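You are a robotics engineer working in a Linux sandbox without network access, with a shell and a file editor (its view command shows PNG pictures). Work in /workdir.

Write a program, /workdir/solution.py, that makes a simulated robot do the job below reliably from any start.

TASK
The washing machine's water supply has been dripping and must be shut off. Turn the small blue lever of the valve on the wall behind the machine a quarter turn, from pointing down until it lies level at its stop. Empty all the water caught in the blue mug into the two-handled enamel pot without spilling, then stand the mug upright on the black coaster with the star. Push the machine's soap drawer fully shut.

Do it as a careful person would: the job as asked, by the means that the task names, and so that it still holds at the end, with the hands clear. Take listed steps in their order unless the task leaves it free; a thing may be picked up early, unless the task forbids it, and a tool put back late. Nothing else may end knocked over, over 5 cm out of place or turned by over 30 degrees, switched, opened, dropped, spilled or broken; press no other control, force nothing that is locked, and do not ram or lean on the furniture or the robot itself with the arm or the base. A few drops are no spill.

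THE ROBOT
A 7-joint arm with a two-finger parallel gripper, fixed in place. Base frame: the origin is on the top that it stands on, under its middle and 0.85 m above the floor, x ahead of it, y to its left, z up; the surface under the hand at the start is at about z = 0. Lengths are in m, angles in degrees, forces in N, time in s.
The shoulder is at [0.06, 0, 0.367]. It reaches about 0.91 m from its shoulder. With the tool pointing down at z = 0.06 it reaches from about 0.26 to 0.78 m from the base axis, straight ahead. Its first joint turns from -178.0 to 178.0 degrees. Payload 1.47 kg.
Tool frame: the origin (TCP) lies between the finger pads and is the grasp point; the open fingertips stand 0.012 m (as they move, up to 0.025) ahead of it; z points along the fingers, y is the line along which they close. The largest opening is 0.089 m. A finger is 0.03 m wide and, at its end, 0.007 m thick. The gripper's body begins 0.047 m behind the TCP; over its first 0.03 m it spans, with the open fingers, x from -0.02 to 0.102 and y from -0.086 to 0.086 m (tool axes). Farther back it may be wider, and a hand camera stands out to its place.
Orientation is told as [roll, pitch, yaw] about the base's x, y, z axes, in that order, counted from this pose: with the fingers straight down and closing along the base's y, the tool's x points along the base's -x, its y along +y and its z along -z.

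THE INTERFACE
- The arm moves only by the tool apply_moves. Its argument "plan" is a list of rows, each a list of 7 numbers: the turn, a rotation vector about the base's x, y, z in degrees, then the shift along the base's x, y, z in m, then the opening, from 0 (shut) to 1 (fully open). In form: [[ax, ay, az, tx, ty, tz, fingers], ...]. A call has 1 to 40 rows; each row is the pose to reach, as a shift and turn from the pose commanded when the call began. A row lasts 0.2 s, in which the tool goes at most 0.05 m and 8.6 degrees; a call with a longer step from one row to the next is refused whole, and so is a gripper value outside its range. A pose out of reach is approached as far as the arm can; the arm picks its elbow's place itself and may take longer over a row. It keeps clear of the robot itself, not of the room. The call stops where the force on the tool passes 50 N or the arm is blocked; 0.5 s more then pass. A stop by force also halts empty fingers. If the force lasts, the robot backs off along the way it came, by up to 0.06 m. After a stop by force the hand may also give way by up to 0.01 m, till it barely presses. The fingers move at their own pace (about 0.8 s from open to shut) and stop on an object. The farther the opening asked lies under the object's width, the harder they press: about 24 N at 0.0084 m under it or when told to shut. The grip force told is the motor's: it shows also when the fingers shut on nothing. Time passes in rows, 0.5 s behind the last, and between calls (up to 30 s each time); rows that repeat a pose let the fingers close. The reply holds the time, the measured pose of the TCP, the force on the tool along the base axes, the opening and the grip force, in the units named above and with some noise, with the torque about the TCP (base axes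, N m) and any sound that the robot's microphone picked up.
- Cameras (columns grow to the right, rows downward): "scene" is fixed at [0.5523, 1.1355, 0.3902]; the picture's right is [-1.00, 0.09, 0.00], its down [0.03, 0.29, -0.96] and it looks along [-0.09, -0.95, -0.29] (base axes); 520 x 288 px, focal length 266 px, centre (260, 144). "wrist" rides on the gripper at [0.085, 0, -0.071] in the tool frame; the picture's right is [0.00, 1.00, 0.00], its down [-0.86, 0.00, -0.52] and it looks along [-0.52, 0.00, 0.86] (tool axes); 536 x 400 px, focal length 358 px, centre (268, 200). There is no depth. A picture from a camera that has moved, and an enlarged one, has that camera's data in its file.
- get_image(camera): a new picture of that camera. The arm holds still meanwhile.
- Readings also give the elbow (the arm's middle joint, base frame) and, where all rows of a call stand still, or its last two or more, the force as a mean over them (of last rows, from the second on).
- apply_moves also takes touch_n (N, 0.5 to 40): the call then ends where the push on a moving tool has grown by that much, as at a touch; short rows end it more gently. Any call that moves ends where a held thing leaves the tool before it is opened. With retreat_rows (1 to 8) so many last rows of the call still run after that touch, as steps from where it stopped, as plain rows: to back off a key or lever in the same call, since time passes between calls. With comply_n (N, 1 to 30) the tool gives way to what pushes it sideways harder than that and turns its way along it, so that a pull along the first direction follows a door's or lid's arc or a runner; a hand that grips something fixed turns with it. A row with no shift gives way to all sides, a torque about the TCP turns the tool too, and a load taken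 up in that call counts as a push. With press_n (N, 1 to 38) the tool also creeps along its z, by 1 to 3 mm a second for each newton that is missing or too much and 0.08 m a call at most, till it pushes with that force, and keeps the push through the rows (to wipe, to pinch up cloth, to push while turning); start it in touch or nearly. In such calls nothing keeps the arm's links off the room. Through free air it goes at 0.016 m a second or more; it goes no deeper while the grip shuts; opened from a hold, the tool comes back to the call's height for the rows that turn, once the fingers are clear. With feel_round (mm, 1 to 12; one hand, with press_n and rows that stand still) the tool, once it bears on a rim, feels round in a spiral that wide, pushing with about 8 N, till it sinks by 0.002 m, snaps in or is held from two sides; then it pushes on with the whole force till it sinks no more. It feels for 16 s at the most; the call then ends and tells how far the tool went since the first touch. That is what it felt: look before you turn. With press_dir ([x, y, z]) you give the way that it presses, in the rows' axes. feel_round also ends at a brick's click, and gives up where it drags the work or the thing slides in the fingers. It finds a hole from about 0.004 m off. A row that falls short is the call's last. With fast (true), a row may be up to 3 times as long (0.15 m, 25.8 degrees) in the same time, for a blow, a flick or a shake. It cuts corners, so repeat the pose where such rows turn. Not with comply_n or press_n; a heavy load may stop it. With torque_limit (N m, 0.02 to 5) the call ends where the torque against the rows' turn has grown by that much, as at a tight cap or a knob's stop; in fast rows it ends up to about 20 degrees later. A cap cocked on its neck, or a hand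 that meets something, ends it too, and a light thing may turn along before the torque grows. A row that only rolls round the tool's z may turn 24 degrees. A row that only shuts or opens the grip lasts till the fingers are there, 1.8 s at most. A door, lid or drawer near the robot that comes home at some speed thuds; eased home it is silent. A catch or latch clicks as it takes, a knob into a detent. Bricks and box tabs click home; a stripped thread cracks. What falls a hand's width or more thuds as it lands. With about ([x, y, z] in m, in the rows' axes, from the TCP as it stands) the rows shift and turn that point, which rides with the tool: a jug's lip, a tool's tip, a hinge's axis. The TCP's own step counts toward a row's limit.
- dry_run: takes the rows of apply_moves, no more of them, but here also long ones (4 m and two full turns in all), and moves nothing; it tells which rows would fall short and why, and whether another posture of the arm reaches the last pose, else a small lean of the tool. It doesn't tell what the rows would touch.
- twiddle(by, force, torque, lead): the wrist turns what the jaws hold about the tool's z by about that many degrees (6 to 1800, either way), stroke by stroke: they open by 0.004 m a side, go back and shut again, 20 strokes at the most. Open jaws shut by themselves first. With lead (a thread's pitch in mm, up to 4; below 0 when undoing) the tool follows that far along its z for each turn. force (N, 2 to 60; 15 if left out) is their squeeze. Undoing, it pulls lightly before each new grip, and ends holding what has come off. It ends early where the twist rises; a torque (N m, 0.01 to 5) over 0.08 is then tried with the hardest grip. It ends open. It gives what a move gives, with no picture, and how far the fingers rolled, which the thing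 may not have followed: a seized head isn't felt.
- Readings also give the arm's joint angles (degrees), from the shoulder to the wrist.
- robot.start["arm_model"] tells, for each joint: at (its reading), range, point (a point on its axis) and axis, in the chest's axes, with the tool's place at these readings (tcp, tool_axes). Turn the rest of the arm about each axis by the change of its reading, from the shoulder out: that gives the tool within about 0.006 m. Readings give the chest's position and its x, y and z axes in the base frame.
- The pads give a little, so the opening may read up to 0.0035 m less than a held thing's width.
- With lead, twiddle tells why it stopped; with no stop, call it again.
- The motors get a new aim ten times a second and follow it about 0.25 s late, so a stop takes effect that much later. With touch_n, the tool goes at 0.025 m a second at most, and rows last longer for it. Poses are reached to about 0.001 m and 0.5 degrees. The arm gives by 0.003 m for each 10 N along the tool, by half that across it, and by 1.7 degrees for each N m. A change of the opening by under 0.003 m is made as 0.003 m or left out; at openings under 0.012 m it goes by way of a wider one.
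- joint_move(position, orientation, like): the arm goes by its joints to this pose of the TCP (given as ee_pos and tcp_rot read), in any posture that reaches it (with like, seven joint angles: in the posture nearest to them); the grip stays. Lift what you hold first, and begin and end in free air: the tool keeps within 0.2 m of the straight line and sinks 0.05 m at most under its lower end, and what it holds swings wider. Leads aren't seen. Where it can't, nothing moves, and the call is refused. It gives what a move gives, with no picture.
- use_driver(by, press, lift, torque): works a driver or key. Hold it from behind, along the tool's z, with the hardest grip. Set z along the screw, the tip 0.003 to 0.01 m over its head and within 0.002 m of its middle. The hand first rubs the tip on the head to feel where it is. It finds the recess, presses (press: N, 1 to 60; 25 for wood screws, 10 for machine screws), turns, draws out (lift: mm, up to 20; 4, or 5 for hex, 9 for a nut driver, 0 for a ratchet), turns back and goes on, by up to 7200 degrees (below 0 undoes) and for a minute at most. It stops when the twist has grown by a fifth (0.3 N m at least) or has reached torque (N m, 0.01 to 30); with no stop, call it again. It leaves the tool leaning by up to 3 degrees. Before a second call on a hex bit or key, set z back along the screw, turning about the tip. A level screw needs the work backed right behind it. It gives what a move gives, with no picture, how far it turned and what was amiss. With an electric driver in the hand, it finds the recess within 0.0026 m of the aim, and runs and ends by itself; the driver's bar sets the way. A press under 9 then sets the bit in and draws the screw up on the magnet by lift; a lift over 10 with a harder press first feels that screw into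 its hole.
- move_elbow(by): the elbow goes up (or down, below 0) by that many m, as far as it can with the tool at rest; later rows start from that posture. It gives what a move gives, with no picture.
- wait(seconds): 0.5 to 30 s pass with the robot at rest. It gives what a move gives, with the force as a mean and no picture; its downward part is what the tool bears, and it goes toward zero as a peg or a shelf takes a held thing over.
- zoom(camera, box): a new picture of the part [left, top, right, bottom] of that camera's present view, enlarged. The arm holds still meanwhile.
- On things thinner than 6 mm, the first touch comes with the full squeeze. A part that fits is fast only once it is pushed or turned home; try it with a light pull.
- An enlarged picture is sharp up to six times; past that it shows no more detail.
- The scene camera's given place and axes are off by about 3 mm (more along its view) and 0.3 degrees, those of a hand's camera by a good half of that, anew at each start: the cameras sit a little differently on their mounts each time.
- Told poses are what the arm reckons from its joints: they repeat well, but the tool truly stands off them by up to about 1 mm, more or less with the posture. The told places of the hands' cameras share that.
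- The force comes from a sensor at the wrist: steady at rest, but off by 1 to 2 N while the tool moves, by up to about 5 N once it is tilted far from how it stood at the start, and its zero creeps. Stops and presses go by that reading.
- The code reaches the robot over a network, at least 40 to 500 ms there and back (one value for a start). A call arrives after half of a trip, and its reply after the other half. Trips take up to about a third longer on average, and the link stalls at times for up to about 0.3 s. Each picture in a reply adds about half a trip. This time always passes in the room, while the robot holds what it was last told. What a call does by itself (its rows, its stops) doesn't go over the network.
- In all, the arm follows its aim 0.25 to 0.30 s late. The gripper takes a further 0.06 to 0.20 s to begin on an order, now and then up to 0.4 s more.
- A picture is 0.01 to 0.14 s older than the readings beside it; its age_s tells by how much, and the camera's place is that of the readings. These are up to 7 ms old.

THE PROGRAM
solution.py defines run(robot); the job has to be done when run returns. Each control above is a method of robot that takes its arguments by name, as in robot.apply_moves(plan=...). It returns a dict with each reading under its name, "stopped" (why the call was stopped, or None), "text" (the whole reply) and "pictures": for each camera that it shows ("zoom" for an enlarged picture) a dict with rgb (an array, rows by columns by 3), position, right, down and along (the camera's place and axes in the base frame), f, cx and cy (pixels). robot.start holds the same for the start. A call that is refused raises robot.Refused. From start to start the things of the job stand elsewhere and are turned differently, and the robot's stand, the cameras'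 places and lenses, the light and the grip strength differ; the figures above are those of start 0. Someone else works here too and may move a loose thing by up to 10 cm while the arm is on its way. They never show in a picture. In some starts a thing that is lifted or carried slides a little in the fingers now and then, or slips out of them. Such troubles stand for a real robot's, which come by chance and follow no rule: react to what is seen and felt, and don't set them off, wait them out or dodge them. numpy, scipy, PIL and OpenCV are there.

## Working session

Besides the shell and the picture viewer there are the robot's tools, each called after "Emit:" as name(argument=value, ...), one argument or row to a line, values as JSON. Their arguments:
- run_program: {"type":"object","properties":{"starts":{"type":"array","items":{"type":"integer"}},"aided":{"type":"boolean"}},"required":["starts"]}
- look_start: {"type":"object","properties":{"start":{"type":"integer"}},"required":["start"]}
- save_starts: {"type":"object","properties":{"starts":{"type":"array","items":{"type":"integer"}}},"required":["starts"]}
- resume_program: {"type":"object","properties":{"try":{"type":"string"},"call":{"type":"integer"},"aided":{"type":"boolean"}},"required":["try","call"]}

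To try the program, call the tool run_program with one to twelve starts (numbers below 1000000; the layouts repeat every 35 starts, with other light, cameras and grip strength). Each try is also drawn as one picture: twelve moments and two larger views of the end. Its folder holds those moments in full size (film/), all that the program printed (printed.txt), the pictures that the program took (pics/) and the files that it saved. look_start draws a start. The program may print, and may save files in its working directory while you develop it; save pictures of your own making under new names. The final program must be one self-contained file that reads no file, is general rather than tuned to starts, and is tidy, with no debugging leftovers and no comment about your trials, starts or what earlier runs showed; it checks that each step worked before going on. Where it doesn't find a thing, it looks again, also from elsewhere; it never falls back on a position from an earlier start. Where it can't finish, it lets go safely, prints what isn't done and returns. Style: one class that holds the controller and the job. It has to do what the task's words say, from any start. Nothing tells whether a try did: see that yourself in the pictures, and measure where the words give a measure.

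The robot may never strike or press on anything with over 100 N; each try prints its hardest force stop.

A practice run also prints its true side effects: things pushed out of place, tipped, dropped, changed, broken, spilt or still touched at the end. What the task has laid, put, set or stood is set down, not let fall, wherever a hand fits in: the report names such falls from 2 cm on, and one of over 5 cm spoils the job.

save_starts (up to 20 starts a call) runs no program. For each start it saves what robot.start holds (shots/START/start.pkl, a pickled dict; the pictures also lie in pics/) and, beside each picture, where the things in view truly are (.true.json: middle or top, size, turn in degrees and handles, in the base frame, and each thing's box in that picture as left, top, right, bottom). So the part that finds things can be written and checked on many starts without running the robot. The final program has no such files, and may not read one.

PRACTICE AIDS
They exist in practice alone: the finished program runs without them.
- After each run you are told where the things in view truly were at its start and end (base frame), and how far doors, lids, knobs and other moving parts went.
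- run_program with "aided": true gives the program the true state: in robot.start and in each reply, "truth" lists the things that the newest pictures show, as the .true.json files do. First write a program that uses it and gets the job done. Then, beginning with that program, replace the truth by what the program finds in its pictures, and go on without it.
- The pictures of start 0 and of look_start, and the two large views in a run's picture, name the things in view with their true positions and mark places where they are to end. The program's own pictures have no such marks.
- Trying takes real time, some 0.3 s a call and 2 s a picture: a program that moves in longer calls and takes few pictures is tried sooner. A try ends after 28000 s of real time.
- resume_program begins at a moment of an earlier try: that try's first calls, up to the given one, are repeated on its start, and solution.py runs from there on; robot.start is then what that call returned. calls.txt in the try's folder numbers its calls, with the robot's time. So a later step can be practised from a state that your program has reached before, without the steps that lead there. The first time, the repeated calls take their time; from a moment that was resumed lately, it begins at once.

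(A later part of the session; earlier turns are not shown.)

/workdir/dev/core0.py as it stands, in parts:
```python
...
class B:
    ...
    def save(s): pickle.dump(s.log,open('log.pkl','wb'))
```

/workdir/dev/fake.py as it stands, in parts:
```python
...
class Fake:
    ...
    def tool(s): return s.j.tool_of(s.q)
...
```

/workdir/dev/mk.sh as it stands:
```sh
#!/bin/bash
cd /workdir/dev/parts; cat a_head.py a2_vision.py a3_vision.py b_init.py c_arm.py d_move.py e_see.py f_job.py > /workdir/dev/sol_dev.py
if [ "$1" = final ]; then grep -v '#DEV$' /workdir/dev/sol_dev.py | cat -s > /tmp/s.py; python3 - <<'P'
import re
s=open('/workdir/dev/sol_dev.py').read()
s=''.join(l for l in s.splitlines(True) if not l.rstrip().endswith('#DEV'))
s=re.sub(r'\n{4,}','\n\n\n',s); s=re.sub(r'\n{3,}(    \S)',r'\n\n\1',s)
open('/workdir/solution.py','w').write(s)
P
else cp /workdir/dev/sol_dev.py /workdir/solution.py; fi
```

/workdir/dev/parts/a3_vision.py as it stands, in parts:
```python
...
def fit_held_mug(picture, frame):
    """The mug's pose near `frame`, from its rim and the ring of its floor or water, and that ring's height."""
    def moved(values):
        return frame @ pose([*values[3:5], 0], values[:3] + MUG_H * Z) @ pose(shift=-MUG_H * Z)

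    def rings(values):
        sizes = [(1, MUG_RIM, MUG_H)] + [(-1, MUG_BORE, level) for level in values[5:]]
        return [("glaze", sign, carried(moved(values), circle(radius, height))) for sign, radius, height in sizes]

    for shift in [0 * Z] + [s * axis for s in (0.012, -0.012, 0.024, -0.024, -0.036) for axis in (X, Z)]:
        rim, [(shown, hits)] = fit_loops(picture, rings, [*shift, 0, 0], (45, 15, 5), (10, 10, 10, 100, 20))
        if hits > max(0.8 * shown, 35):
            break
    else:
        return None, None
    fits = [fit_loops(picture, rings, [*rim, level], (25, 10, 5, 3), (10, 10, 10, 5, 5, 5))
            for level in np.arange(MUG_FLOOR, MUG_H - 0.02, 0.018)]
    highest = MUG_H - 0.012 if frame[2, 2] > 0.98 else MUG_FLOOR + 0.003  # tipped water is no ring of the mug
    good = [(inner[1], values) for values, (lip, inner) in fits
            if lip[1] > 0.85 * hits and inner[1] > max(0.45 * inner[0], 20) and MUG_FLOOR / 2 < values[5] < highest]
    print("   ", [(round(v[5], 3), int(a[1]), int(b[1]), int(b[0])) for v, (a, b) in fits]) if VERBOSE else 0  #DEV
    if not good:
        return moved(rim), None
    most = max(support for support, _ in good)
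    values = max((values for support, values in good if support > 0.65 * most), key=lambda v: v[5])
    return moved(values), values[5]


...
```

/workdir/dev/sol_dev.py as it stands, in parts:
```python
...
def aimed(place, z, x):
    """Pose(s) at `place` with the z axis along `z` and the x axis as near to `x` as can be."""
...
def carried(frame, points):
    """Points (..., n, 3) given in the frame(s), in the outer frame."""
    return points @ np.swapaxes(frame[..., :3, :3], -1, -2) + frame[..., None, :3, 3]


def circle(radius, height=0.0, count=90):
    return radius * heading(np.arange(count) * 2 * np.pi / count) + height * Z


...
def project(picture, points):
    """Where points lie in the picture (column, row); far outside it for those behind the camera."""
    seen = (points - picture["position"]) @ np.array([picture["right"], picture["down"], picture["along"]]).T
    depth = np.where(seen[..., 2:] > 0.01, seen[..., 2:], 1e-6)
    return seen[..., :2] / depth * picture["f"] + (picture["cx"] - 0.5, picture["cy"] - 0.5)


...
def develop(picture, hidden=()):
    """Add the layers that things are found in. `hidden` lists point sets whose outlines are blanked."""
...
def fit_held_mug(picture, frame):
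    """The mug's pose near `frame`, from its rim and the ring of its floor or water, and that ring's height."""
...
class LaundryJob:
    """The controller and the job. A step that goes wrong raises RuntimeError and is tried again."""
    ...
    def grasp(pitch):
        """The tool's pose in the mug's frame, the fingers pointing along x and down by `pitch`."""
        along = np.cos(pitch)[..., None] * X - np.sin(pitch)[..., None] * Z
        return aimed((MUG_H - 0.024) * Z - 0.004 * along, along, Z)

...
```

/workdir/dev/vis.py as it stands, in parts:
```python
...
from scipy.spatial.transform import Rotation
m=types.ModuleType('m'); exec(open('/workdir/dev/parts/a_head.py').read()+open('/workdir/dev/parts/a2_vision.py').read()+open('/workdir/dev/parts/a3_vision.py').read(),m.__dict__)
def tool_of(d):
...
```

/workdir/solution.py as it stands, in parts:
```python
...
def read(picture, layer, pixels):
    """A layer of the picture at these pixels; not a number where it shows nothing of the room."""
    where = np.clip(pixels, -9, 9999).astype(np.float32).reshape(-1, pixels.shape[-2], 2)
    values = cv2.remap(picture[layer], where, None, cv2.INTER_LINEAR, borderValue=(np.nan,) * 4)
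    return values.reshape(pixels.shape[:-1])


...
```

View /workdir/dev/m.png

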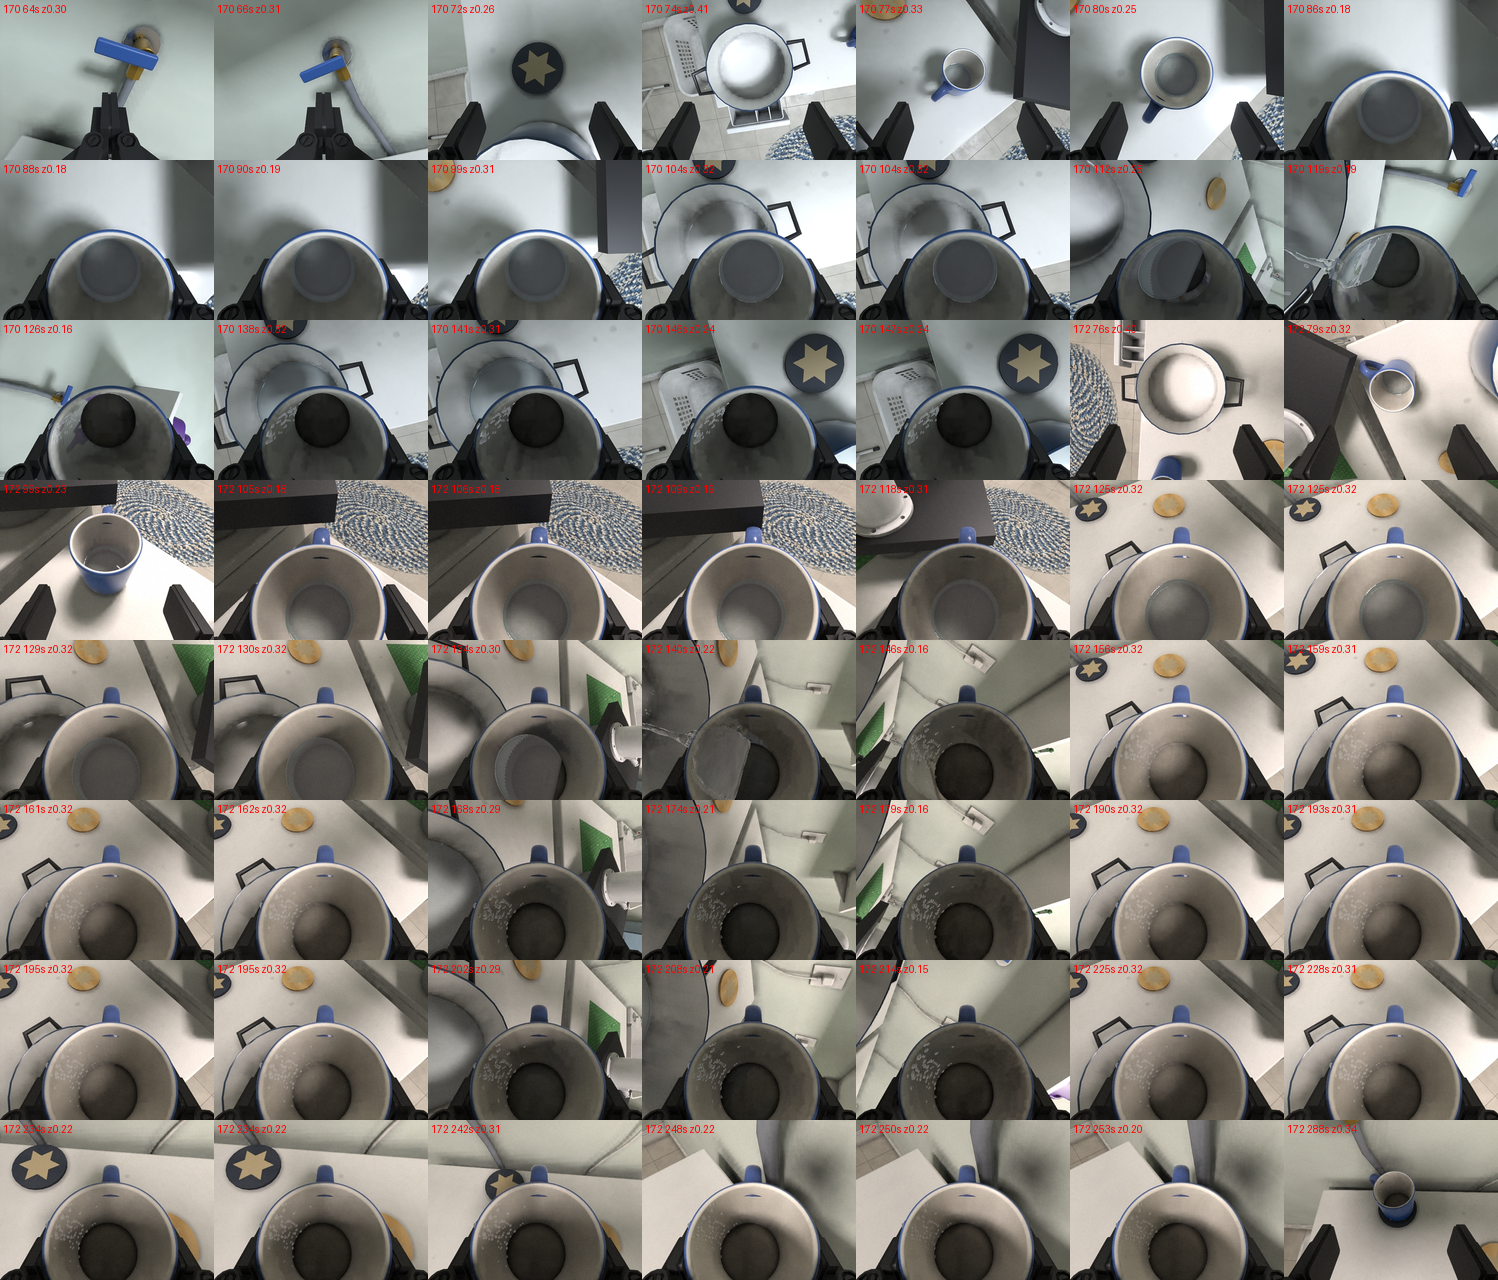

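```bash
cd /workdir/dev; cat > t_lvl.py <<'P'
import sys,glob,json,numpy as np,importlib.util
from PIL import Image, ImageDraw
sp=importlib.util.spec_from_file_location('m','/workdir/dev/sol_dev.py'); m=importlib.util.module_from_spec(sp); sp.loader.exec_module(m)
def load(f):
    j=json.load(open(f[:-3]+'json')); p={k:np.array(v) if isinstance(v,list) else v for k,v in j.items()}; p['rgb']=np.array(Image.open(f).convert('RGB'))
    cam=np.eye(4); cam[:3]=np.c_[p['right'],p['down'],p['along'],p['position']]; tool=cam@np.linalg.inv(m.CAMERA_IN_TOOL)
    pitch=np.arcsin(-tool[2,2]); frame=tool@np.linalg.inv(m.LaundryJob.grasp(np.array(pitch)))
    return p,m.aimed(frame[:3,3],m.Z,frame[:3,0])
if __name__=='__main__':
    d='/workdir/runs/045_start172'; m.VERBOSE=True
    C=[l.split() for l in open(d+'/calls.txt')]; T=[float(c[1]) for c in C if c[-1]=='get_image']; fs=sorted(glob.glob(d+'/pics/*_wrist.png'))[1:]
    ims=[]
    for t,f in zip(T,fs):
        if round(t) in (109,125,156,159,190,225,234):
            p,frame=load(f); pic=m.develop(p); got,lv=m.fit_held_mug(pic,frame); got,lv=m.fit_held_mug(pic,got); print(t,lv)
            if round(t) in (125,156,190):
                im=Image.open(f).convert('RGB'); D=ImageDraw.Draw(im)
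                for u in m.project(pic,m.carried(got,m.circle(m.MUG_BORE,lv or 0.008,40))): D.point(tuple(u),fill=(255,0,0))
                ims.append(im.crop((118,180,418,400)).resize((450,330),Image.LANCZOS))
    W=Image.new('RGB',(450*len(ims),330))
    for k,im in enumerate(ims): W.paste(im,(450*k,0))
    W.save('m.png')
P
OMP_NUM_THREADS=1 python3 t_lvl.py; sed -n 156,166p ../solution.py; sed -n 247,273p ../solution.py
```

```text
    [(np.float64(0.03), 60, 66, 67), (np.float64(0.03), 60, 66, 67), (np.float64(0.03), 60, 66, 67), (np.float64(0.03), 60, 66, 67)]
    [(np.float64(0.03), 60, 66, 67), (np.float64(0.03), 60, 66, 67), (np.float64(0.03), 60, 66, 67), (np.float64(0.03), 60, 66, 67)]
108.8 0.03016910865906418
    [(np.float64(0.031), 60, 61, 67), (np.float64(0.031), 61, 61, 67), (np.float64(0.03), 60, 61, 67), (np.float64(0.031), 60, 61, 67)]
    [(np.float64(0.031), 60, 61, 67), (np.float64(0.031), 60, 61, 67), (np.float64(0.031), 60, 61, 67), (np.float64(0.031), 60, 61, 67)]
124.7 0.030570394818927323
    [(np.float64(0.031), 60, 61, 67), (np.float64(0.031), 60, 61, 67), (np.float64(0.031), 60, 61, 67), (np.float64(0.031), 60, 61, 67)]
    [(np.float64(0.031), 60, 61, 67), (np.float64(0.03), 60, 61, 67), (np.float64(0.03), 60, 61, 67), (np.float64(0.031), 60, 61, 67)]
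125.1 0.030519749466063978
    [(np.float64(0.008), 60, 47, 73), (np.float64(0.008), 60, 47, 73), (np.float64(0.008), 60, 46, 73), (np.float64(0.009), 61, 41, 71)]
    [(np.float64(0.008), 60, 46, 73), (np.float64(0.008), 59, 45, 73), (np.float64(0.008), 60, 46, 73), (np.float64(0.014), 61, 32, 71)]
156.1 0.014054973944746123
    [(np.float64(0.007), 60, 49, 73), (np.float64(0.007), 60, 49, 73), (np.float64(0.007), 60, 49, 73), (np.float64(0.015), 61, 27, 71)]
    [(np.float64(0.007), 60, 49, 73), (np.float64(0.007), 60, 49, 73), (np.float64(0.007), 60, 49, 73), (np.float64(0.016), 61, 25, 71)]
159.1 0.007454023386438899
    [(np.float64(0.008), 60, 51, 73), (np.float64(0.008), 58, 51, 73), (np.float64(0.008), 60, 51, 73), (np.float64(0.009), 60, 53, 73)]
    [(np.float64(0.008), 60, 51, 73), (np.float64(0.008), 60, 51, 73), (np.float64(0.008), 59, 50, 73), (np.float64(0.009), 60, 51, 73)]
189.5 0.009060115205491314
    [(np.float64(0.008), 60, 54, 73), (np.float64(0.008), 60, 54, 73), (np.float64(0.008), 60, 53, 73), (np.float64(0.008), 59, 53, 73)]
    [(np.float64(0.008), 59, 55, 73), (np.float64(0.008), 60, 54, 73), (np.float64(0.008), 60, 55, 73), (np.float64(0.008), 60, 53, 73)]
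224.8 0.00837523082680044
    [(np.float64(0.008), 57, 69, 73), (np.float64(0.008), 58, 69, 73), (np.float64(0.008), 58, 69, 73), (np.float64(0.022), 58, 23, 77)]
    [(np.float64(0.008), 57, 69, 73), (np.float64(0.008), 57, 69, 73), (np.float64(0.008), 58, 69, 73), (np.float64(0.018), 58, 25, 76)]
233.8 0.0077799127244763105
    [(np.float64(0.008), 58, 70, 73), (np.float64(0.008), 58, 70, 73), (np.float64(0.008), 58, 70, 73), (np.float64(0.02), 58, 28, 77)]
    [(np.float64(0.008), 58, 70, 73), (np.float64(0.008), 58, 70, 73), (np.float64(0.008), 58, 70, 73), (np.float64(0.021), 58, 28, 77)]
234.2 0.007879471067201979
def develop(picture, hidden=()):
    """Add the layers that things are found in. `hidden` lists point sets whose outlines are blanked."""
    blank = np.zeros(picture["rgb"].shape[:2], np.uint8)
    for points in hidden:
        cv2.fillConvexPoly(blank, cv2.convexHull(project(picture, points).round().astype(np.int32)), 1)
    colour = np.log(cv2.GaussianBlur(picture["rgb"].astype(np.float32), (0, 0), 0.7) + 15)
    light, blue = colour.mean(2), colour[..., 2] - colour[..., 0]
    blue -= np.median(blue[light >= np.percentile(light, 65)])
    layers = {"light": light, "blue": blue, "glaze": blue - 0.5 * light}
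    return {**picture, **{name: np.where(blank, np.nan, layer) for name, layer in layers.items()}}

def fit_loops(picture, loops, start, reaches, stiffness, slack=1.2):
    """Fit closed outlines to edges. `loops(values)` lists them as (layer, sign of its outward step, points).

    Gives the values, and for each outline how many of its points were in view and how many lie on an edge."""
    values = start = np.array(start, float)
    for reach in reaches:
        traced = []
        for layer, sign, points in loops(values):
            pixels = project(picture, points)
            normals = unit(np.roll(pixels, 1, 0) - np.roll(pixels, -1, 0) + 1e-9)[:, ::-1] * (1, -1)
            normals *= np.sign((normals * (pixels - pixels.mean(0))).sum())
            steps = np.arange(-reach - 1.5, reach + 1.6, 0.25)
            profile = sign * read(picture, layer, pixels[:, None] + steps[:, None] * normals[:, None])
            rise, steps = profile[:, 12:] - profile[:, :-12], steps[6:-6]
            shown = np.isfinite(rise[:, len(steps) // 2])
            best = np.nan_to_num(rise * (1 - 0.4 * (steps / reach) ** 2)).argmax(1)
            clear = shown & (rise[np.arange(len(best)), best] > 0.05)
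            traced.append((pixels + steps[best, None] * normals, normals, clear, shown))

        def misses(values):
            return [((project(picture, points) - found) * normals).sum(1)[clear]
                    for (found, normals, clear, _), (_, _, points) in zip(traced, loops(values))]

        values = optimize.least_squares(lambda v: np.concatenate(misses(v) + [(v - start) * stiffness]), values,
                                        loss="cauchy", f_scale=max(reach / 6, 0.6), x_scale="jac", max_nfev=30).x
    return values, [(t[3].sum(), (np.abs(miss) < slack).sum()) for t, miss in zip(traced, misses(values))]
```

View /workdir/dev/m.png

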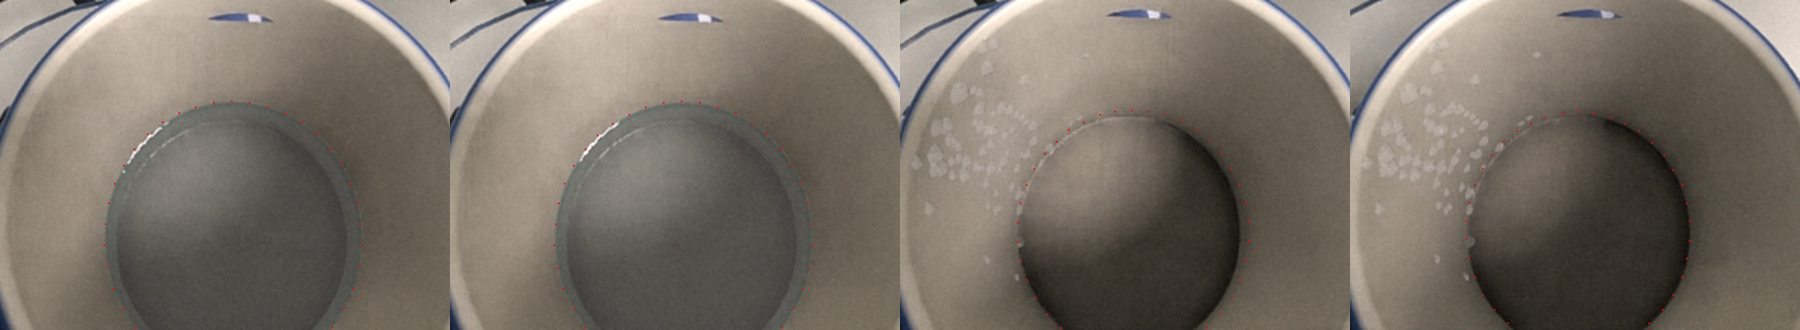

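```bash
cd /workdir/dev; cat > t_lvl2.py <<'P'
from t_lvl import *
import pickle, multiprocessing as mp
rec=[]
orig=m.fit_loops
def spy(*a,**k):
    r=orig(*a,**k)
    if len(r[0])==6: rec.append((r[0][5],int(r[1][0][1]),int(r[1][1][1]),int(r[1][1][0])))
    return r
m.fit_loops=spy
def one(d):
    C=[l.split() for l in open(d+'/calls.txt')]; fs=sorted(glob.glob(d+'/pics/*_wrist.png'))[1:]
    waits=[k for k in range(1,len(C)-1) if C[k][-1]=='wait' and C[k-1][-1]=='get_image' and float(C[k][1])-float(C[k-1][1])>2.9 and C[k+1][-1]=='apply_moves' and C[k-2][-1]=='apply_moves' and [c[-1] for c in C[k-6:k]].count('get_image')>=3]
    if not waits: return []
    n=sum(c[-1]=='get_image' for c in C[:waits[0]]); out=[]
    for kind,k in (('full',n-4),('full',n-5),('full',n-6),('empty',n),('empty',n+1)):
        p,frame=load(fs[k]); pic=m.develop(p)
        if abs(p['right'][2])>0.08: continue
        got,lv=m.fit_held_mug(pic,frame)
        if got is None: continue
        for rep in range(2):
            rec.clear(); g2,lv=m.fit_held_mug(pic,got); out.append((d[-12:],kind,k,lv,list(rec))); got=g2 if g2 is not None else got
    return out
if __name__=='__main__':
    ds=[d for r in ('023','024','031','043','045') for d in sorted(glob.glob(f'/workdir/runs/{r}_*'))]
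    with mp.Pool(2) as P: R=sum(P.map(one,ds),[])
    pickle.dump(R,open('/tmp/lvl.pkl','wb')); print(len(R))
P
OMP_NUM_THREADS=1 timeout 560 python3 -W ignore t_lvl2.py; python3 - <<'P'
import pickle,numpy as np,collections
R=pickle.load(open('/tmp/lvl.pkl','rb'))
for a,b in ((0.45,0.65),(0.45,0.75),(0.45,0.85),(0.55,0.65),(0.55,0.8),(0.45,0.999)):
    c=collections.Counter()
    for d,kind,k,lv,fits in R:
        hits=max([f[1] for f in fits]+[0]); good=[(f[2],f[0]) for f in fits if f[1]>0.85*hits and f[2]>max(a*f[3],20) and 0.004<f[0]<0.083]
        if not good: c[kind,'none']+=1; continue
        most=max(g[0] for g in good); l=max(g[1] for g in good if g[0]>b*most); c[kind,'water' if l>0.013 else 'floor']+=1
    print(a,b,sorted(c.items()))
for d,kind,k,lv,fits in R:
    if (kind=='empty' and lv and lv>0.013) or (kind=='full' and lv and lv<0.02): print(d,kind,k,round(lv,4),[(round(float(f[0]),3),)+f[2:] for f in fits])
P
```

```text
538
0.45 0.65 [(('empty', 'floor'), 223), (('empty', 'none'), 2), (('empty', 'water'), 3), (('full', 'floor'), 1), (('full', 'none'), 10), (('full', 'water'), 299)]
0.45 0.75 [(('empty', 'floor'), 225), (('empty', 'none'), 2), (('empty', 'water'), 1), (('full', 'floor'), 4), (('full', 'none'), 10), (('full', 'water'), 296)]
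0.45 0.85 [(('empty', 'floor'), 225), (('empty', 'none'), 2), (('empty', 'water'), 1), (('full', 'floor'), 4), (('full', 'none'), 10), (('full', 'water'), 296)]
0.55 0.65 [(('empty', 'floor'), 225), (('empty', 'none'), 2), (('empty', 'water'), 1), (('full', 'floor'), 4), (('full', 'none'), 29), (('full', 'water'), 277)]
0.55 0.8 [(('empty', 'floor'), 225), (('empty', 'none'), 2), (('empty', 'water'), 1), (('full', 'floor'), 4), (('full', 'none'), 29), (('full', 'water'), 277)]
0.45 0.999 [(('empty', 'floor'), 226), (('empty', 'none'), 2), (('full', 'floor'), 4), (('full', 'none'), 10), (('full', 'water'), 296)]
031_start148 full 15 0.0198 [(0.02, 43, 90), (0.02, 43, 90), (0.02, 43, 90), (0.029, 40, 90)]
031_start148 full 15 0.0197 [(0.02, 42, 90), (0.02, 43, 90), (0.02, 43, 90), (0.028, 40, 90)]
031_start148 full 14 0.0184 [(0.018, 40, 90), (0.018, 42, 90), (0.029, 39, 90), (0.029, 40, 90)]
031_start148 full 14 0.0185 [(0.018, 40, 90), (0.019, 42, 90), (0.018, 40, 90), (0.029, 40, 90)]
031_start150 empty 24 0.0148 [(0.01, 58, 90), (0.015, 52, 90), (0.01, 58, 90), (0.039, 10, 90)]
043_start167 full 20 0.019 [(0.019, 41, 90), (0.019, 41, 90), (0.02, 36, 90), (0.042, 27, 90)]
043_start167 full 19 0.0184 [(0.018, 44, 90), (0.018, 41, 90), (0.021, 40, 90), (0.036, 34, 90)]
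045_start172 empty 26 0.0141 [(0.008, 46, 73), (0.008, 45, 73), (0.008, 46, 73), (0.014, 32, 71)]
045_start172 empty 26 0.014 [(0.008, 46, 73), (0.008, 47, 73), (0.008, 46, 73), (0.014, 35, 71)]
045_start173 full 20 0.0126 [(0.013, 68, 90), (0.013, 68, 90), (0.023, 41, 90), (0.032, 43, 90)]
```

```bash
cd /workdir/dev; python3 - <<'P'
p='parts/a3_vision.py'
s=open(p).read()
a='''    most = max(support for support, _ in good)
    values = max((values for support, values in good if support > 0.65 * most), key=lambda v: v[5])
'''
assert a in s
s=s.replace(a,'''    most, best = max(good, key=lambda fit: fit[0])
    above = [values for support, values in good if support > 0.65 * most and values[5] > best[5] + 0.008]
    values = max(above, key=lambda v: v[5], default=best)  # the floor may show through the water
''')
open(p,'w').write(s)
P
./mk.sh final; OMP_NUM_THREADS=1 timeout 560 python3 -W ignore t_lvl2.py; python3 - <<'P'
import pickle,collections
R=pickle.load(open('/tmp/lvl.pkl','rb'))
print(sorted(collections.Counter((kind,'none' if lv is None else 'water' if lv>0.013 else 'floor') for d,kind,k,lv,f in R).items()), max(lv for d,kind,k,lv,f in R if kind=='empty' and lv))
P
python3 lint.py | head -2; awk 'length>120' ../solution.py | wc -l; diff final_v4.py ../solution.py; cp ../solution.py final_v5.py
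```

```text
538
[(('empty', 'floor'), 226), (('empty', 'none'), 2), (('full', 'floor'), 1), (('full', 'none'), 10), (('full', 'water'), 299)] 0.009348293470709828
unused fn __init__
1389 lines
0
389,390c389,391
<     most = max(support for support, _ in good)
<     values = max((values for support, values in good if support > 0.65 * most), key=lambda v: v[5])
---
>     most, best = max(good, key=lambda fit: fit[0])
>     above = [values for support, values in good if support > 0.65 * most and values[5] > best[5] + 0.008]
>     values = max(above, key=lambda v: v[5], default=best)  # the floor may show through the water
```

Emit:
run_program(
  starts=[180,181,182,183,184,185,186,187,188,189,190,191],
)

```text
start 180: the program ran to its end; ended at 387 s after 299 calls; force stops 0; side effects: tea mug tipped; spilled 79 ml or g; something was spilt; picture: runs/046_start180/film.png
truly, at the start (base frame, m): washer stop valve lever middle [0.722, 0.098, 0.226], turned to 0.0 degrees (shut 0.0, open 90.0); mug middle [0.242, 0.197, 0.048], turned 128.0 degrees; enamel dye pot middle [0.524, 0.398, 0.05], turned 117.0 degrees; powdered coaster middle [0.555, 0.062, 0.004], turned 154.0 degrees; washing machine soap drawer middle [0.376, 0.522, -0.08], slid to 0.1 (shut 0.0, open 0.2); laundry detergent middle [0.523, -0.014, 0.692], turned -135.0 degrees; small spray bottle middle [0.354, -0.184, 0.662], turned -135.0 degrees; washing machine plug middle [0.531, -0.149, 0.243], turned -135.0 degrees; laundry detergent middle [0.693, 0.156, 0.692], turned -135.0 degrees
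truly, at the end (base frame, m): washer stop valve lever middle [0.739, 0.115, 0.25], turned to 90.0 degrees (shut 0.0, open 90.0); mug middle [0.175, 0.138, 0.031], turned 151.0 degrees; enamel dye pot middle [0.524, 0.398, 0.05], turned 117.0 degrees; powdered coaster middle [0.555, 0.062, 0.004], turned 154.0 degrees; washing machine soap drawer middle [0.376, 0.522, -0.08], slid to 0.1 (shut 0.0, open 0.2); washing machine program dial middle [0.255, 0.389, -0.073], turned to -0.0 degrees (shut 0.0, open 315.0); powdered coaster middle [0.419, -0.005, 0.004], turned -45.0 degrees
truly, parts that move: washer stop valve lever turns from 0 (shut) to 90 (open) degrees: 0 at the start, 0 to 90 on the way, 90 at the end; washing machine soap drawer slides from 0 (shut) to 200 (open) mm: 100 at the start, 100 to 100 on the way, 100 at the end; washing machine program dial turns from 0 (shut) to 315 (open) degrees: -0 at the start, -0 to -0 on the way, -0 at the end; tumble dryer water tank slides from 0 (shut) to 200 (open) mm: 0 at the start, 0 to 0 on the way, 0 at the end
Not done: empty the mug into the pot; stand the mug on the coaster; shut the soap drawer; see that all still holds. Reason: the mug is not to be seen standing on the machine.
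The mug slipped out of the fingers on the way; water may have been spilled.

start 181: the program ran to its end; ended at 217 s after 127 calls; force stops 0; side effects: none; picture: runs/046_start181/film.png
truly, at the start (base frame, m): washer stop valve lever middle [0.58, -0.442, 0.226], turned to 0.0 degrees (shut 0.0, open 90.0); mug middle [0.388, 0.01, 0.048], turned -174.0 degrees; enamel dye pot middle [0.606, -0.053, 0.05], turned 70.0 degrees; powdered coaster middle [0.498, -0.313, 0.004], turned 66.0 degrees; washing machine soap drawer middle [0.636, 0.103, -0.08], slid to 0.1 (shut 0.0, open 0.2)
truly, at the end (base frame, m): washer stop valve lever middle [0.604, -0.442, 0.25], turned to 90.0 degrees (shut 0.0, open 90.0); mug middle [0.479, -0.314, 0.056], turned -171.0 degrees; enamel dye pot middle [0.606, -0.053, 0.05], turned 70.0 degrees; powdered coaster middle [0.498, -0.313, 0.004], turned 66.0 degrees; washing machine soap drawer middle [0.636, 0.003, -0.08], slid to 0.0 (shut 0.0, open 0.2); washing machine cord middle [0.294, -0.484, 0.062]; laundry detergent middle [0.6, -0.38, 0.692], turned 180.0 degrees; powdered coaster middle [0.24, -0.266, 0.004], turned -90.0 degrees; laundry detergent middle [0.36, -0.38, 0.692], turned 180.0 degrees
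truly, parts that move: washer stop valve lever turns from 0 (shut) to 90 (open) degrees: 0 at the start, 0 to 90 on the way, 90 at the end; washing machine soap drawer slides from 0 (shut) to 200 (open) mm: 100 at the start, -0 to 100 on the way, 0 at the end; washing machine program dial turns from 0 (shut) to 315 (open) degrees: -0 at the start, -0 to -0 on the way, -0 at the end; tumble dryer water tank slides from 0 (shut) to 200 (open) mm: 0 at the start, 0 to 0 on the way, 0 at the end; washing machine power button slides from 0 (shut) to 2 (open) mm: -0 at the start, -0 to -0 on the way, -0 at the end; washing machine door turns from 0 (shut) to 130 (open) degrees: 0 at the start, 0 to 0 on the way, 0 at the end
All steps are done.

start 182: the program ran to its end; ended at 232 s after 129 calls; force stops 0; side effects: none; picture: runs/046_start182/film.png
truly, at the start (base frame, m): washer stop valve lever middle [0.722, 0.098, 0.226], turned to 0.0 degrees (shut 0.0, open 90.0); mug middle [0.243, 0.194, 0.048], turned -91.0 degrees; enamel dye pot middle [0.513, 0.359, 0.05], turned -56.0 degrees; powdered coaster middle [0.617, 0.116, 0.004], turned 85.0 degrees; washing machine soap drawer middle [0.376, 0.522, -0.08], slid to 0.1 (shut 0.0, open 0.2); washing machine plug middle [0.531, -0.149, 0.243], turned -135.0 degrees
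truly, at the end (base frame, m): washer stop valve lever middle [0.739, 0.115, 0.25], turned to 90.0 degrees (shut 0.0, open 90.0); mug middle [0.633, 0.106, 0.056], turned -29.0 degrees; enamel dye pot middle [0.513, 0.359, 0.05], turned -56.0 degrees; powdered coaster middle [0.617, 0.116, 0.004], turned 85.0 degrees; washing machine soap drawer middle [0.447, 0.452, -0.08], slid to 0.0 (shut 0.0, open 0.2); washing machine plug middle [0.531, -0.149, 0.243], turned -135.0 degrees; washing machine cord middle [0.55, -0.134, 0.062]; powdered coaster middle [0.356, -0.016, 0.004], turned -45.0 degrees
truly, parts that move: washer stop valve lever turns from 0 (shut) to 90 (open) degrees: 0 at the start, 0 to 90 on the way, 90 at the end; washing machine soap drawer slides from 0 (shut) to 200 (open) mm: 100 at the start, -0 to 100 on the way, 0 at the end; washing machine program dial turns from 0 (shut) to 315 (open) degrees: -0 at the start, -0 to -0 on the way, -0 at the end; tumble dryer water tank slides from 0 (shut) to 200 (open) mm: 0 at the start, 0 to 0 on the way, 0 at the end; washing machine door turns from 0 (shut) to 130 (open) degrees: 0 at the start, 0 to 0 on the way, 0 at the end
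All steps are done.

start 183: the program ran to its end; ended at 239 s after 145 calls; force stops 0; side effects: none; picture: runs/046_start183/film.png
truly, at the start (base frame, m): washer stop valve lever middle [0.687, 0.134, 0.226], turned to 0.0 degrees (shut 0.0, open 90.0); mug middle [0.355, 0.215, 0.048], turned -13.0 degrees; enamel dye pot middle [0.513, 0.391, 0.05], turned 37.0 degrees; powdered coaster middle [0.491, 0.101, 0.004], turned 144.0 degrees; washing machine soap drawer middle [0.341, 0.558, -0.08], slid to 0.1 (shut 0.0, open 0.2); laundry detergent middle [0.488, 0.021, 0.692], turned -135.0 degrees; washing machine plug middle [0.495, -0.113, 0.243], turned -135.0 degrees; powdered coaster middle [0.371, 0.017, 0.004], turned -45.0 degrees; small spray bottle middle [0.318, -0.148, 0.662], turned -135.0 degrees
truly, at the end (base frame, m): washer stop valve lever middle [0.704, 0.151, 0.25], turned to 90.0 degrees (shut 0.0, open 90.0); mug middle [0.505, 0.091, 0.056], turned -34.0 degrees; enamel dye pot middle [0.513, 0.391, 0.05], turned 37.0 degrees; powdered coaster middle [0.492, 0.101, 0.004], turned 144.0 degrees; washing machine soap drawer middle [0.412, 0.487, -0.08], slid to 0.0 (shut 0.0, open 0.2); washing machine plug middle [0.495, -0.113, 0.243], turned -135.0 degrees; washing machine cord middle [0.514, -0.099, 0.062]; powdered coaster middle [0.371, 0.017, 0.004], turned -45.0 degrees; laundry detergent middle [0.488, 0.021, 0.692], turned -135.0 degrees
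truly, parts that move: washer stop valve lever turns from 0 (shut) to 90 (open) degrees: 0 at the start, 0 to 90 on the way, 90 at the end; washing machine soap drawer slides from 0 (shut) to 200 (open) mm: 100 at the start, -0 to 100 on the way, 0 at the end; washing machine program dial turns from 0 (shut) to 315 (open) degrees: -0 at the start, -0 to -0 on the way, -0 at the end; washing machine power button slides from 0 (shut) to 2 (open) mm: -0 at the start, -0 to -0 on the way, -0 at the end; washing machine door turns from 0 (shut) to 130 (open) degrees: 0 at the start, 0 to 0 on the way, 0 at the end
All steps are done.

start 184: the program ran to its end; ended at 337 s after 161 calls; force stops 0; side effects: none; picture: runs/046_start184/film.png
truly, at the start (base frame, m): washer stop valve lever middle [0.722, 0.098, 0.226], turned to 0.0 degrees (shut 0.0, open 90.0); mug middle [0.29, 0.208, 0.048], turned 114.0 degrees; enamel dye pot middle [0.633, 0.227, 0.05], turned -169.0 degrees; powdered coaster middle [0.53, -0.001, 0.004], turned -127.0 degrees; washing machine soap drawer middle [0.376, 0.522, -0.08], slid to 0.1 (shut 0.0, open 0.2)
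truly, at the end (base frame, m): washer stop valve lever middle [0.739, 0.115, 0.25], turned to 90.0 degrees (shut 0.0, open 90.0); mug middle [0.52, 0.013, 0.056], turned 131.0 degrees; enamel dye pot middle [0.633, 0.227, 0.05], turned -169.0 degrees; powdered coaster middle [0.53, -0.001, 0.004], turned -127.0 degrees; washing machine soap drawer middle [0.447, 0.452, -0.08], slid to 0.0 (shut 0.0, open 0.2); washing machine plug middle [0.531, -0.149, 0.243], turned -135.0 degrees; laundry detergent middle [0.693, 0.156, 0.692], turned -135.0 degrees
truly, parts that move: washer stop valve lever turns from 0 (shut) to 90 (open) degrees: 0 at the start, 0 to 90 on the way, 90 at the end; washing machine soap drawer slides from 0 (shut) to 200 (open) mm: 100 at the start, -0 to 100 on the way, 0 at the end; washing machine program dial turns from 0 (shut) to 315 (open) degrees: -0 at the start, -0 to -0 on the way, -0 at the end; tumble dryer water tank slides from 0 (shut) to 200 (open) mm: 0 at the start, 0 to 0 on the way, 0 at the end; washing machine power button slides from 0 (shut) to 2 (open) mm: -0 at the start, -0 to -0 on the way, -0 at the end; washing machine door turns from 0 (shut) to 130 (open) degrees: 0 at the start, 0 to 0 on the way, 0 at the end
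All steps are done.

start 185: the program ran to its end; ended at 264 s after 143 calls; force stops 0; side effects: none; picture: runs/046_start185/film.png
truly, at the start (base frame, m): washer stop valve lever middle [0.722, 0.098, 0.226], turned to 0.0 degrees (shut 0.0, open 90.0); mug middle [0.215, 0.253, 0.048], turned -15.0 degrees; enamel dye pot middle [0.392, 0.373, 0.05], turned -128.0 degrees; powdered coaster middle [0.611, 0.197, 0.004], turned -8.0 degrees; washing machine soap drawer middle [0.376, 0.522, -0.08], slid to 0.1 (shut 0.0, open 0.2); washing machine plug middle [0.531, -0.149, 0.243], turned -135.0 degrees
truly, at the end (base frame, m): washer stop valve lever middle [0.739, 0.115, 0.25], turned to 90.0 degrees (shut 0.0, open 90.0); mug middle [0.592, 0.201, 0.056], turned 162.0 degrees; enamel dye pot middle [0.392, 0.373, 0.05], turned -128.0 degrees; powdered coaster middle [0.611, 0.197, 0.004], turned -8.0 degrees; washing machine soap drawer middle [0.447, 0.452, -0.08], slid to 0.0 (shut 0.0, open 0.2); washing machine plug middle [0.531, -0.149, 0.243], turned -135.0 degrees; washing machine cord middle [0.55, -0.134, 0.062]; powdered coaster middle [0.34, -0.001, 0.004], turned -45.0 degrees
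truly, parts that move: washer stop valve lever turns from 0 (shut) to 90 (open) degrees: 0 at the start, 0 to 90 on the way, 90 at the end; washing machine soap drawer slides from 0 (shut) to 200 (open) mm: 100 at the start, -0 to 100 on the way, 0 at the end; washing machine program dial turns from 0 (shut) to 315 (open) degrees: -0 at the start, -0 to -0 on the way, -0 at the end; tumble dryer water tank slides from 0 (shut) to 200 (open) mm: 0 at the start, 0 to 0 on the way, 0 at the end; washing machine door turns from 0 (shut) to 130 (open) degrees: 0 at the start, 0 to 0 on the way, 0 at the end
All steps are done.

start 186: the program ran to its end; ended at 274 s after 141 calls; force stops 0; side effects: none; picture: runs/046_start186/film.png
truly, at the start (base frame, m): washer stop valve lever middle [0.133, -0.758, 0.226], turned to 0.0 degrees (shut 0.0, open 90.0); mug middle [0.165, -0.234, 0.048], turned 99.0 degrees; enamel dye pot middle [0.436, -0.521, 0.05], turned -150.0 degrees; powdered coaster middle [0.152, -0.689, 0.004], turned -99.0 degrees; washing machine soap drawer middle [0.557, -0.412, -0.08], slid to 0.1 (shut 0.0, open 0.2); laundry detergent middle [0.021, -0.559, 0.692], turned 135.0 degrees; washing machine plug middle [-0.114, -0.566, 0.243], turned 135.0 degrees; small spray bottle middle [-0.148, -0.389, 0.662], turned 135.0 degrees; powdered coaster middle [0.041, -0.465, 0.004], turned -135.0 degrees
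truly, at the end (base frame, m): washer stop valve lever middle [0.15, -0.775, 0.25], turned to 90.0 degrees (shut 0.0, open 90.0); mug middle [0.133, -0.689, 0.056], turned 178.0 degrees; enamel dye pot middle [0.436, -0.521, 0.05], turned -150.0 degrees; powdered coaster middle [0.152, -0.69, 0.004], turned -99.0 degrees; washing machine soap drawer middle [0.487, -0.483, -0.08], slid to 0.0 (shut 0.0, open 0.2); laundry detergent middle [0.191, -0.728, 0.692], turned 135.0 degrees; powdered coaster middle [0.041, -0.465, 0.004], turned -135.0 degrees; washing machine cord middle [-0.099, -0.585, 0.062]; laundry detergent middle [0.021, -0.559, 0.692], turned 135.0 degrees
truly, parts that move: washer stop valve lever turns from 0 (shut) to 90 (open) degrees: 0 at the start, 0 to 90 on the way, 90 at the end; washing machine soap drawer slides from 0 (shut) to 200 (open) mm: 100 at the start, -0 to 100 on the way, 0 at the end; washing machine program dial turns from 0 (shut) to 315 (open) degrees: -0 at the start, -0 to -0 on the way, -0 at the end; tumble dryer water tank slides from 0 (shut) to 200 (open) mm: 0 at the start, 0 to 0 on the way, 0 at the end; washing machine power button slides from 0 (shut) to 2 (open) mm: -0 at the start, -0 to -0 on the way, -0 at the end; washing machine door turns from 0 (shut) to 130 (open) degrees: 0 at the start, 0 to 0 on the way, 0 at the end
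All steps are done.

start 187: the program ran to its end; ended at 272 s after 145 calls; force stops 0; side effects: none; picture: runs/046_start187/film.png
truly, at the start (base frame, m): washer stop valve lever middle [0.68, -0.442, 0.226], turned to 0.0 degrees (shut 0.0, open 90.0); mug middle [0.348, 0.023, 0.048], turned -91.0 degrees; enamel dye pot middle [0.742, -0.11, 0.05], turned -178.0 degrees; powdered coaster middle [0.699, -0.426, 0.004], turned -9.0 degrees; washing machine soap drawer middle [0.736, 0.103, -0.08], slid to 0.1 (shut 0.0, open 0.2); laundry detergent middle [0.46, -0.38, 0.692], turned 180.0 degrees; small spray bottle middle [0.22, -0.38, 0.662], turned 180.0 degrees
truly, at the end (base frame, m): washer stop valve lever middle [0.704, -0.442, 0.25], turned to 90.0 degrees (shut 0.0, open 90.0); mug middle [0.717, -0.436, 0.056], turned -27.0 degrees; enamel dye pot middle [0.742, -0.11, 0.05], turned -178.0 degrees; powdered coaster middle [0.699, -0.426, 0.004], turned -9.0 degrees; washing machine soap drawer middle [0.736, 0.003, -0.08], slid to 0.0 (shut 0.0, open 0.2); powdered coaster middle [0.446, -0.3, 0.004], turned -90.0 degrees; laundry detergent middle [0.7, -0.38, 0.692], turned 180.0 degrees; washing machine cord middle [0.394, -0.484, 0.062]; laundry detergent middle [0.46, -0.38, 0.692], turned 180.0 degrees
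truly, parts that move: washer stop valve lever turns from 0 (shut) to 90 (open) degrees: 0 at the start, 0 to 90 on the way, 90 at the end; washing machine soap drawer slides from 0 (shut) to 200 (open) mm: 100 at the start, -0 to 100 on the way, 0 at the end; washing machine program dial turns from 0 (shut) to 315 (open) degrees: -0 at the start, -0 to -0 on the way, -0 at the end; tumble dryer water tank slides from 0 (shut) to 200 (open) mm: 0 at the start, 0 to 0 on the way, 0 at the end; washing machine power button slides from 0 (shut) to 2 (open) mm: -0 at the start, -0 to -0 on the way, -0 at the end; washing machine start button slides from 0 (shut) to 2 (open) mm: -0 at the start, -0 to -0 on the way, -0 at the end; washing machine door turns from 0 (shut) to 130 (open) degrees: 0 at the start, 0 to 0 on the way, 0 at the end
All steps are done.

start 188: the program ran to its end; ended at 239 s after 128 calls; force stops 0; side effects: none; picture: runs/046_start188/film.png
truly, at the start (base frame, m): washer stop valve lever middle [0.722, 0.098, 0.226], turned to 0.0 degrees (shut 0.0, open 90.0); mug middle [0.42, 0.183, 0.048], turned 53.0 degrees; enamel dye pot middle [0.549, 0.38, 0.05], turned -45.0 degrees; powdered coaster middle [0.667, 0.17, 0.004], turned -68.0 degrees; washing machine soap drawer middle [0.376, 0.522, -0.08], slid to 0.1 (shut 0.0, open 0.2); laundry detergent middle [0.693, 0.156, 0.692], turned -135.0 degrees; laundry detergent middle [0.523, -0.014, 0.692], turned -135.0 degrees
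truly, at the end (base frame, m): washer stop valve lever middle [0.739, 0.115, 0.25], turned to 90.0 degrees (shut 0.0, open 90.0); mug middle [0.673, 0.186, 0.056], turned 66.0 degrees; enamel dye pot middle [0.549, 0.38, 0.05], turned -45.0 degrees; washing machine soap drawer middle [0.447, 0.452, -0.08], slid to 0.0 (shut 0.0, open 0.2); powdered coaster middle [0.457, 0.033, 0.004], turned -45.0 degrees; washing machine cord middle [0.55, -0.134, 0.062]; laundry detergent middle [0.693, 0.156, 0.692], turned -135.0 degrees; laundry detergent middle [0.523, -0.014, 0.692], turned -135.0 degrees
truly, parts that move: washer stop valve lever turns from 0 (shut) to 90 (open) degrees: 0 at the start, 0 to 90 on the way, 90 at the end; washing machine soap drawer slides from 0 (shut) to 200 (open) mm: 100 at the start, -0 to 100 on the way, 0 at the end; washing machine program dial turns from 0 (shut) to 315 (open) degrees: -0 at the start, -0 to -0 on the way, -0 at the end; washing machine door turns from 0 (shut) to 130 (open) degrees: 0 at the start, 0 to 0 on the way, 0 at the end
All steps are done.

start 189: the program ran to its end; ended at 242 s after 142 calls; force stops 0; side effects: none; picture: runs/046_start189/film.png
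truly, at the start (base frame, m): washer stop valve lever middle [0.63, -0.442, 0.226], turned to 0.0 degrees (shut 0.0, open 90.0); mug middle [0.329, -0.175, 0.048], turned 28.0 degrees; enamel dye pot middle [0.693, -0.072, 0.05], turned 112.0 degrees; powdered coaster middle [0.484, -0.315, 0.004], turned 171.0 degrees; washing machine soap drawer middle [0.686, 0.103, -0.08], slid to 0.1 (shut 0.0, open 0.2); small spray bottle middle [0.17, -0.38, 0.662], turned 180.0 degrees; laundry detergent middle [0.41, -0.38, 0.692], turned 180.0 degrees; washing machine plug middle [0.32, -0.481, 0.243], turned 180.0 degrees
truly, at the end (base frame, m): washer stop valve lever middle [0.654, -0.442, 0.25], turned to 90.0 degrees (shut 0.0, open 90.0); mug middle [0.492, -0.299, 0.056], turned 57.0 degrees; enamel dye pot middle [0.693, -0.072, 0.05], turned 112.0 degrees; powdered coaster middle [0.484, -0.315, 0.004], turned 171.0 degrees; washing machine soap drawer middle [0.686, 0.003, -0.08], slid to 0.0 (shut 0.0, open 0.2); laundry detergent middle [0.65, -0.38, 0.692], turned 180.0 degrees; washing machine plug middle [0.32, -0.481, 0.243], turned 180.0 degrees; powdered coaster middle [0.336, -0.3, 0.004], turned -90.0 degrees
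truly, parts that move: washer stop valve lever turns from 0 (shut) to 90 (open) degrees: 0 at the start, 0 to 90 on the way, 90 at the end; washing machine soap drawer slides from 0 (shut) to 200 (open) mm: 100 at the start, 0 to 100 on the way, 0 at the end; washing machine program dial turns from 0 (shut) to 315 (open) degrees: -0 at the start, -0 to -0 on the way, -0 at the end; tumble dryer water tank slides from 0 (shut) to 200 (open) mm: 0 at the start, 0 to 0 on the way, 0 at the end; washing machine door turns from 0 (shut) to 130 (open) degrees: 0 at the start, 0 to 0 on the way, 0 at the end
All steps are done.

start 190: the program ran to its end; ended at 272 s after 139 calls; force stops 0; side effects: none; picture: runs/046_start190/film.png
truly, at the start (base frame, m): washer stop valve lever middle [0.758, 0.133, 0.226], turned to 0.0 degrees (shut 0.0, open 90.0); mug middle [0.235, 0.182, 0.048], turned -93.0 degrees; enamel dye pot middle [0.479, 0.337, 0.05], turned -120.0 degrees; powdered coaster middle [0.65, 0.142, 0.004], turned 47.0 degrees; washing machine soap drawer middle [0.412, 0.557, -0.08], slid to 0.1 (shut 0.0, open 0.2); laundry detergent middle [0.559, 0.021, 0.692], turned -135.0 degrees
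truly, at the end (base frame, m): washer stop valve lever middle [0.775, 0.15, 0.25], turned to 90.0 degrees (shut 0.0, open 90.0); mug middle [0.666, 0.144, 0.056], turned 10.0 degrees; enamel dye pot middle [0.479, 0.337, 0.05], turned -120.0 degrees; powdered coaster middle [0.65, 0.142, 0.004], turned 47.0 degrees; washing machine soap drawer middle [0.483, 0.487, -0.08], slid to 0.0 (shut 0.0, open 0.2); laundry detergent middle [0.728, 0.191, 0.692], turned -135.0 degrees; powdered coaster middle [0.394, 0.016, 0.004], turned -45.0 degrees; laundry detergent middle [0.559, 0.021, 0.692], turned -135.0 degrees
truly, parts that move: washer stop valve lever turns from 0 (shut) to 90 (open) degrees: 0 at the start, 0 to 90 on the way, 90 at the end; washing machine soap drawer slides from 0 (shut) to 200 (open) mm: 100 at the start, -0 to 100 on the way, 0 at the end; washing machine program dial turns from 0 (shut) to 315 (open) degrees: -0 at the start, -0 to -0 on the way, -0 at the end; tumble dryer water tank slides from 0 (shut) to 200 (open) mm: 0 at the start, 0 to 0 on the way, 0 at the end; washing machine door turns from 0 (shut) to 130 (open) degrees: 0 at the start, 0 to 0 on the way, 0 at the end
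All steps are done.

start 191: the program ran to its end; ended at 245 s after 147 calls; force stops 0; side effects: none; picture: runs/046_start191/film.png
truly, at the start (base frame, m): washer stop valve lever middle [0.722, 0.098, 0.226], turned to 0.0 degrees (shut 0.0, open 90.0); mug middle [0.356, 0.03, 0.048], turned 148.0 degrees; enamel dye pot middle [0.491, 0.301, 0.05], turned -97.0 degrees; powdered coaster middle [0.631, 0.069, 0.004], turned -90.0 degrees; washing machine soap drawer middle [0.377, 0.522, -0.08], slid to 0.1 (shut 0.0, open 0.2); laundry detergent middle [0.693, 0.156, 0.692], turned -135.0 degrees; laundry detergent middle [0.523, -0.014, 0.692], turned -135.0 degrees; washing machine plug middle [0.531, -0.149, 0.243], turned -135.0 degrees
truly, at the end (base frame, m): washer stop valve lever middle [0.739, 0.115, 0.25], turned to 90.0 degrees (shut 0.0, open 90.0); mug middle [0.628, 0.085, 0.056], turned 114.0 degrees; enamel dye pot middle [0.491, 0.301, 0.05], turned -97.0 degrees; powdered coaster middle [0.632, 0.069, 0.004], turned -90.0 degrees; washing machine soap drawer middle [0.447, 0.451, -0.08], slid to 0.0 (shut 0.0, open 0.2); washing machine cord middle [0.55, -0.134, 0.062]; powdered coaster middle [0.425, -0.086, 0.004], turned -45.0 degrees; laundry detergent middle [0.693, 0.156, 0.692], turned -135.0 degrees; laundry detergent middle [0.523, -0.014, 0.692], turned -135.0 degrees
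truly, parts that move: washer stop valve lever turns from 0 (shut) to 90 (open) degrees: 0 at the start, 0 to 90 on the way, 90 at the end; washing machine soap drawer slides from 0 (shut) to 200 (open) mm: 100 at the start, -0 to 100 on the way, 0 at the end; washing machine program dial turns from 0 (shut) to 315 (open) degrees: -0 at the start, -0 to -0 on the way, -0 at the end; tumble dryer water tank slides from 0 (shut) to 200 (open) mm: 0 at the start, 0 to 0 on the way, 0 at the end; washing machine power button slides from 0 (shut) to 2 (open) mm: -0 at the start, -0 to -0 on the way, -0 at the end; washing machine door turns from 0 (shut) to 130 (open) degrees: 0 at the start, 0 to 0 on the way, 0 at the end
All steps are done.
```

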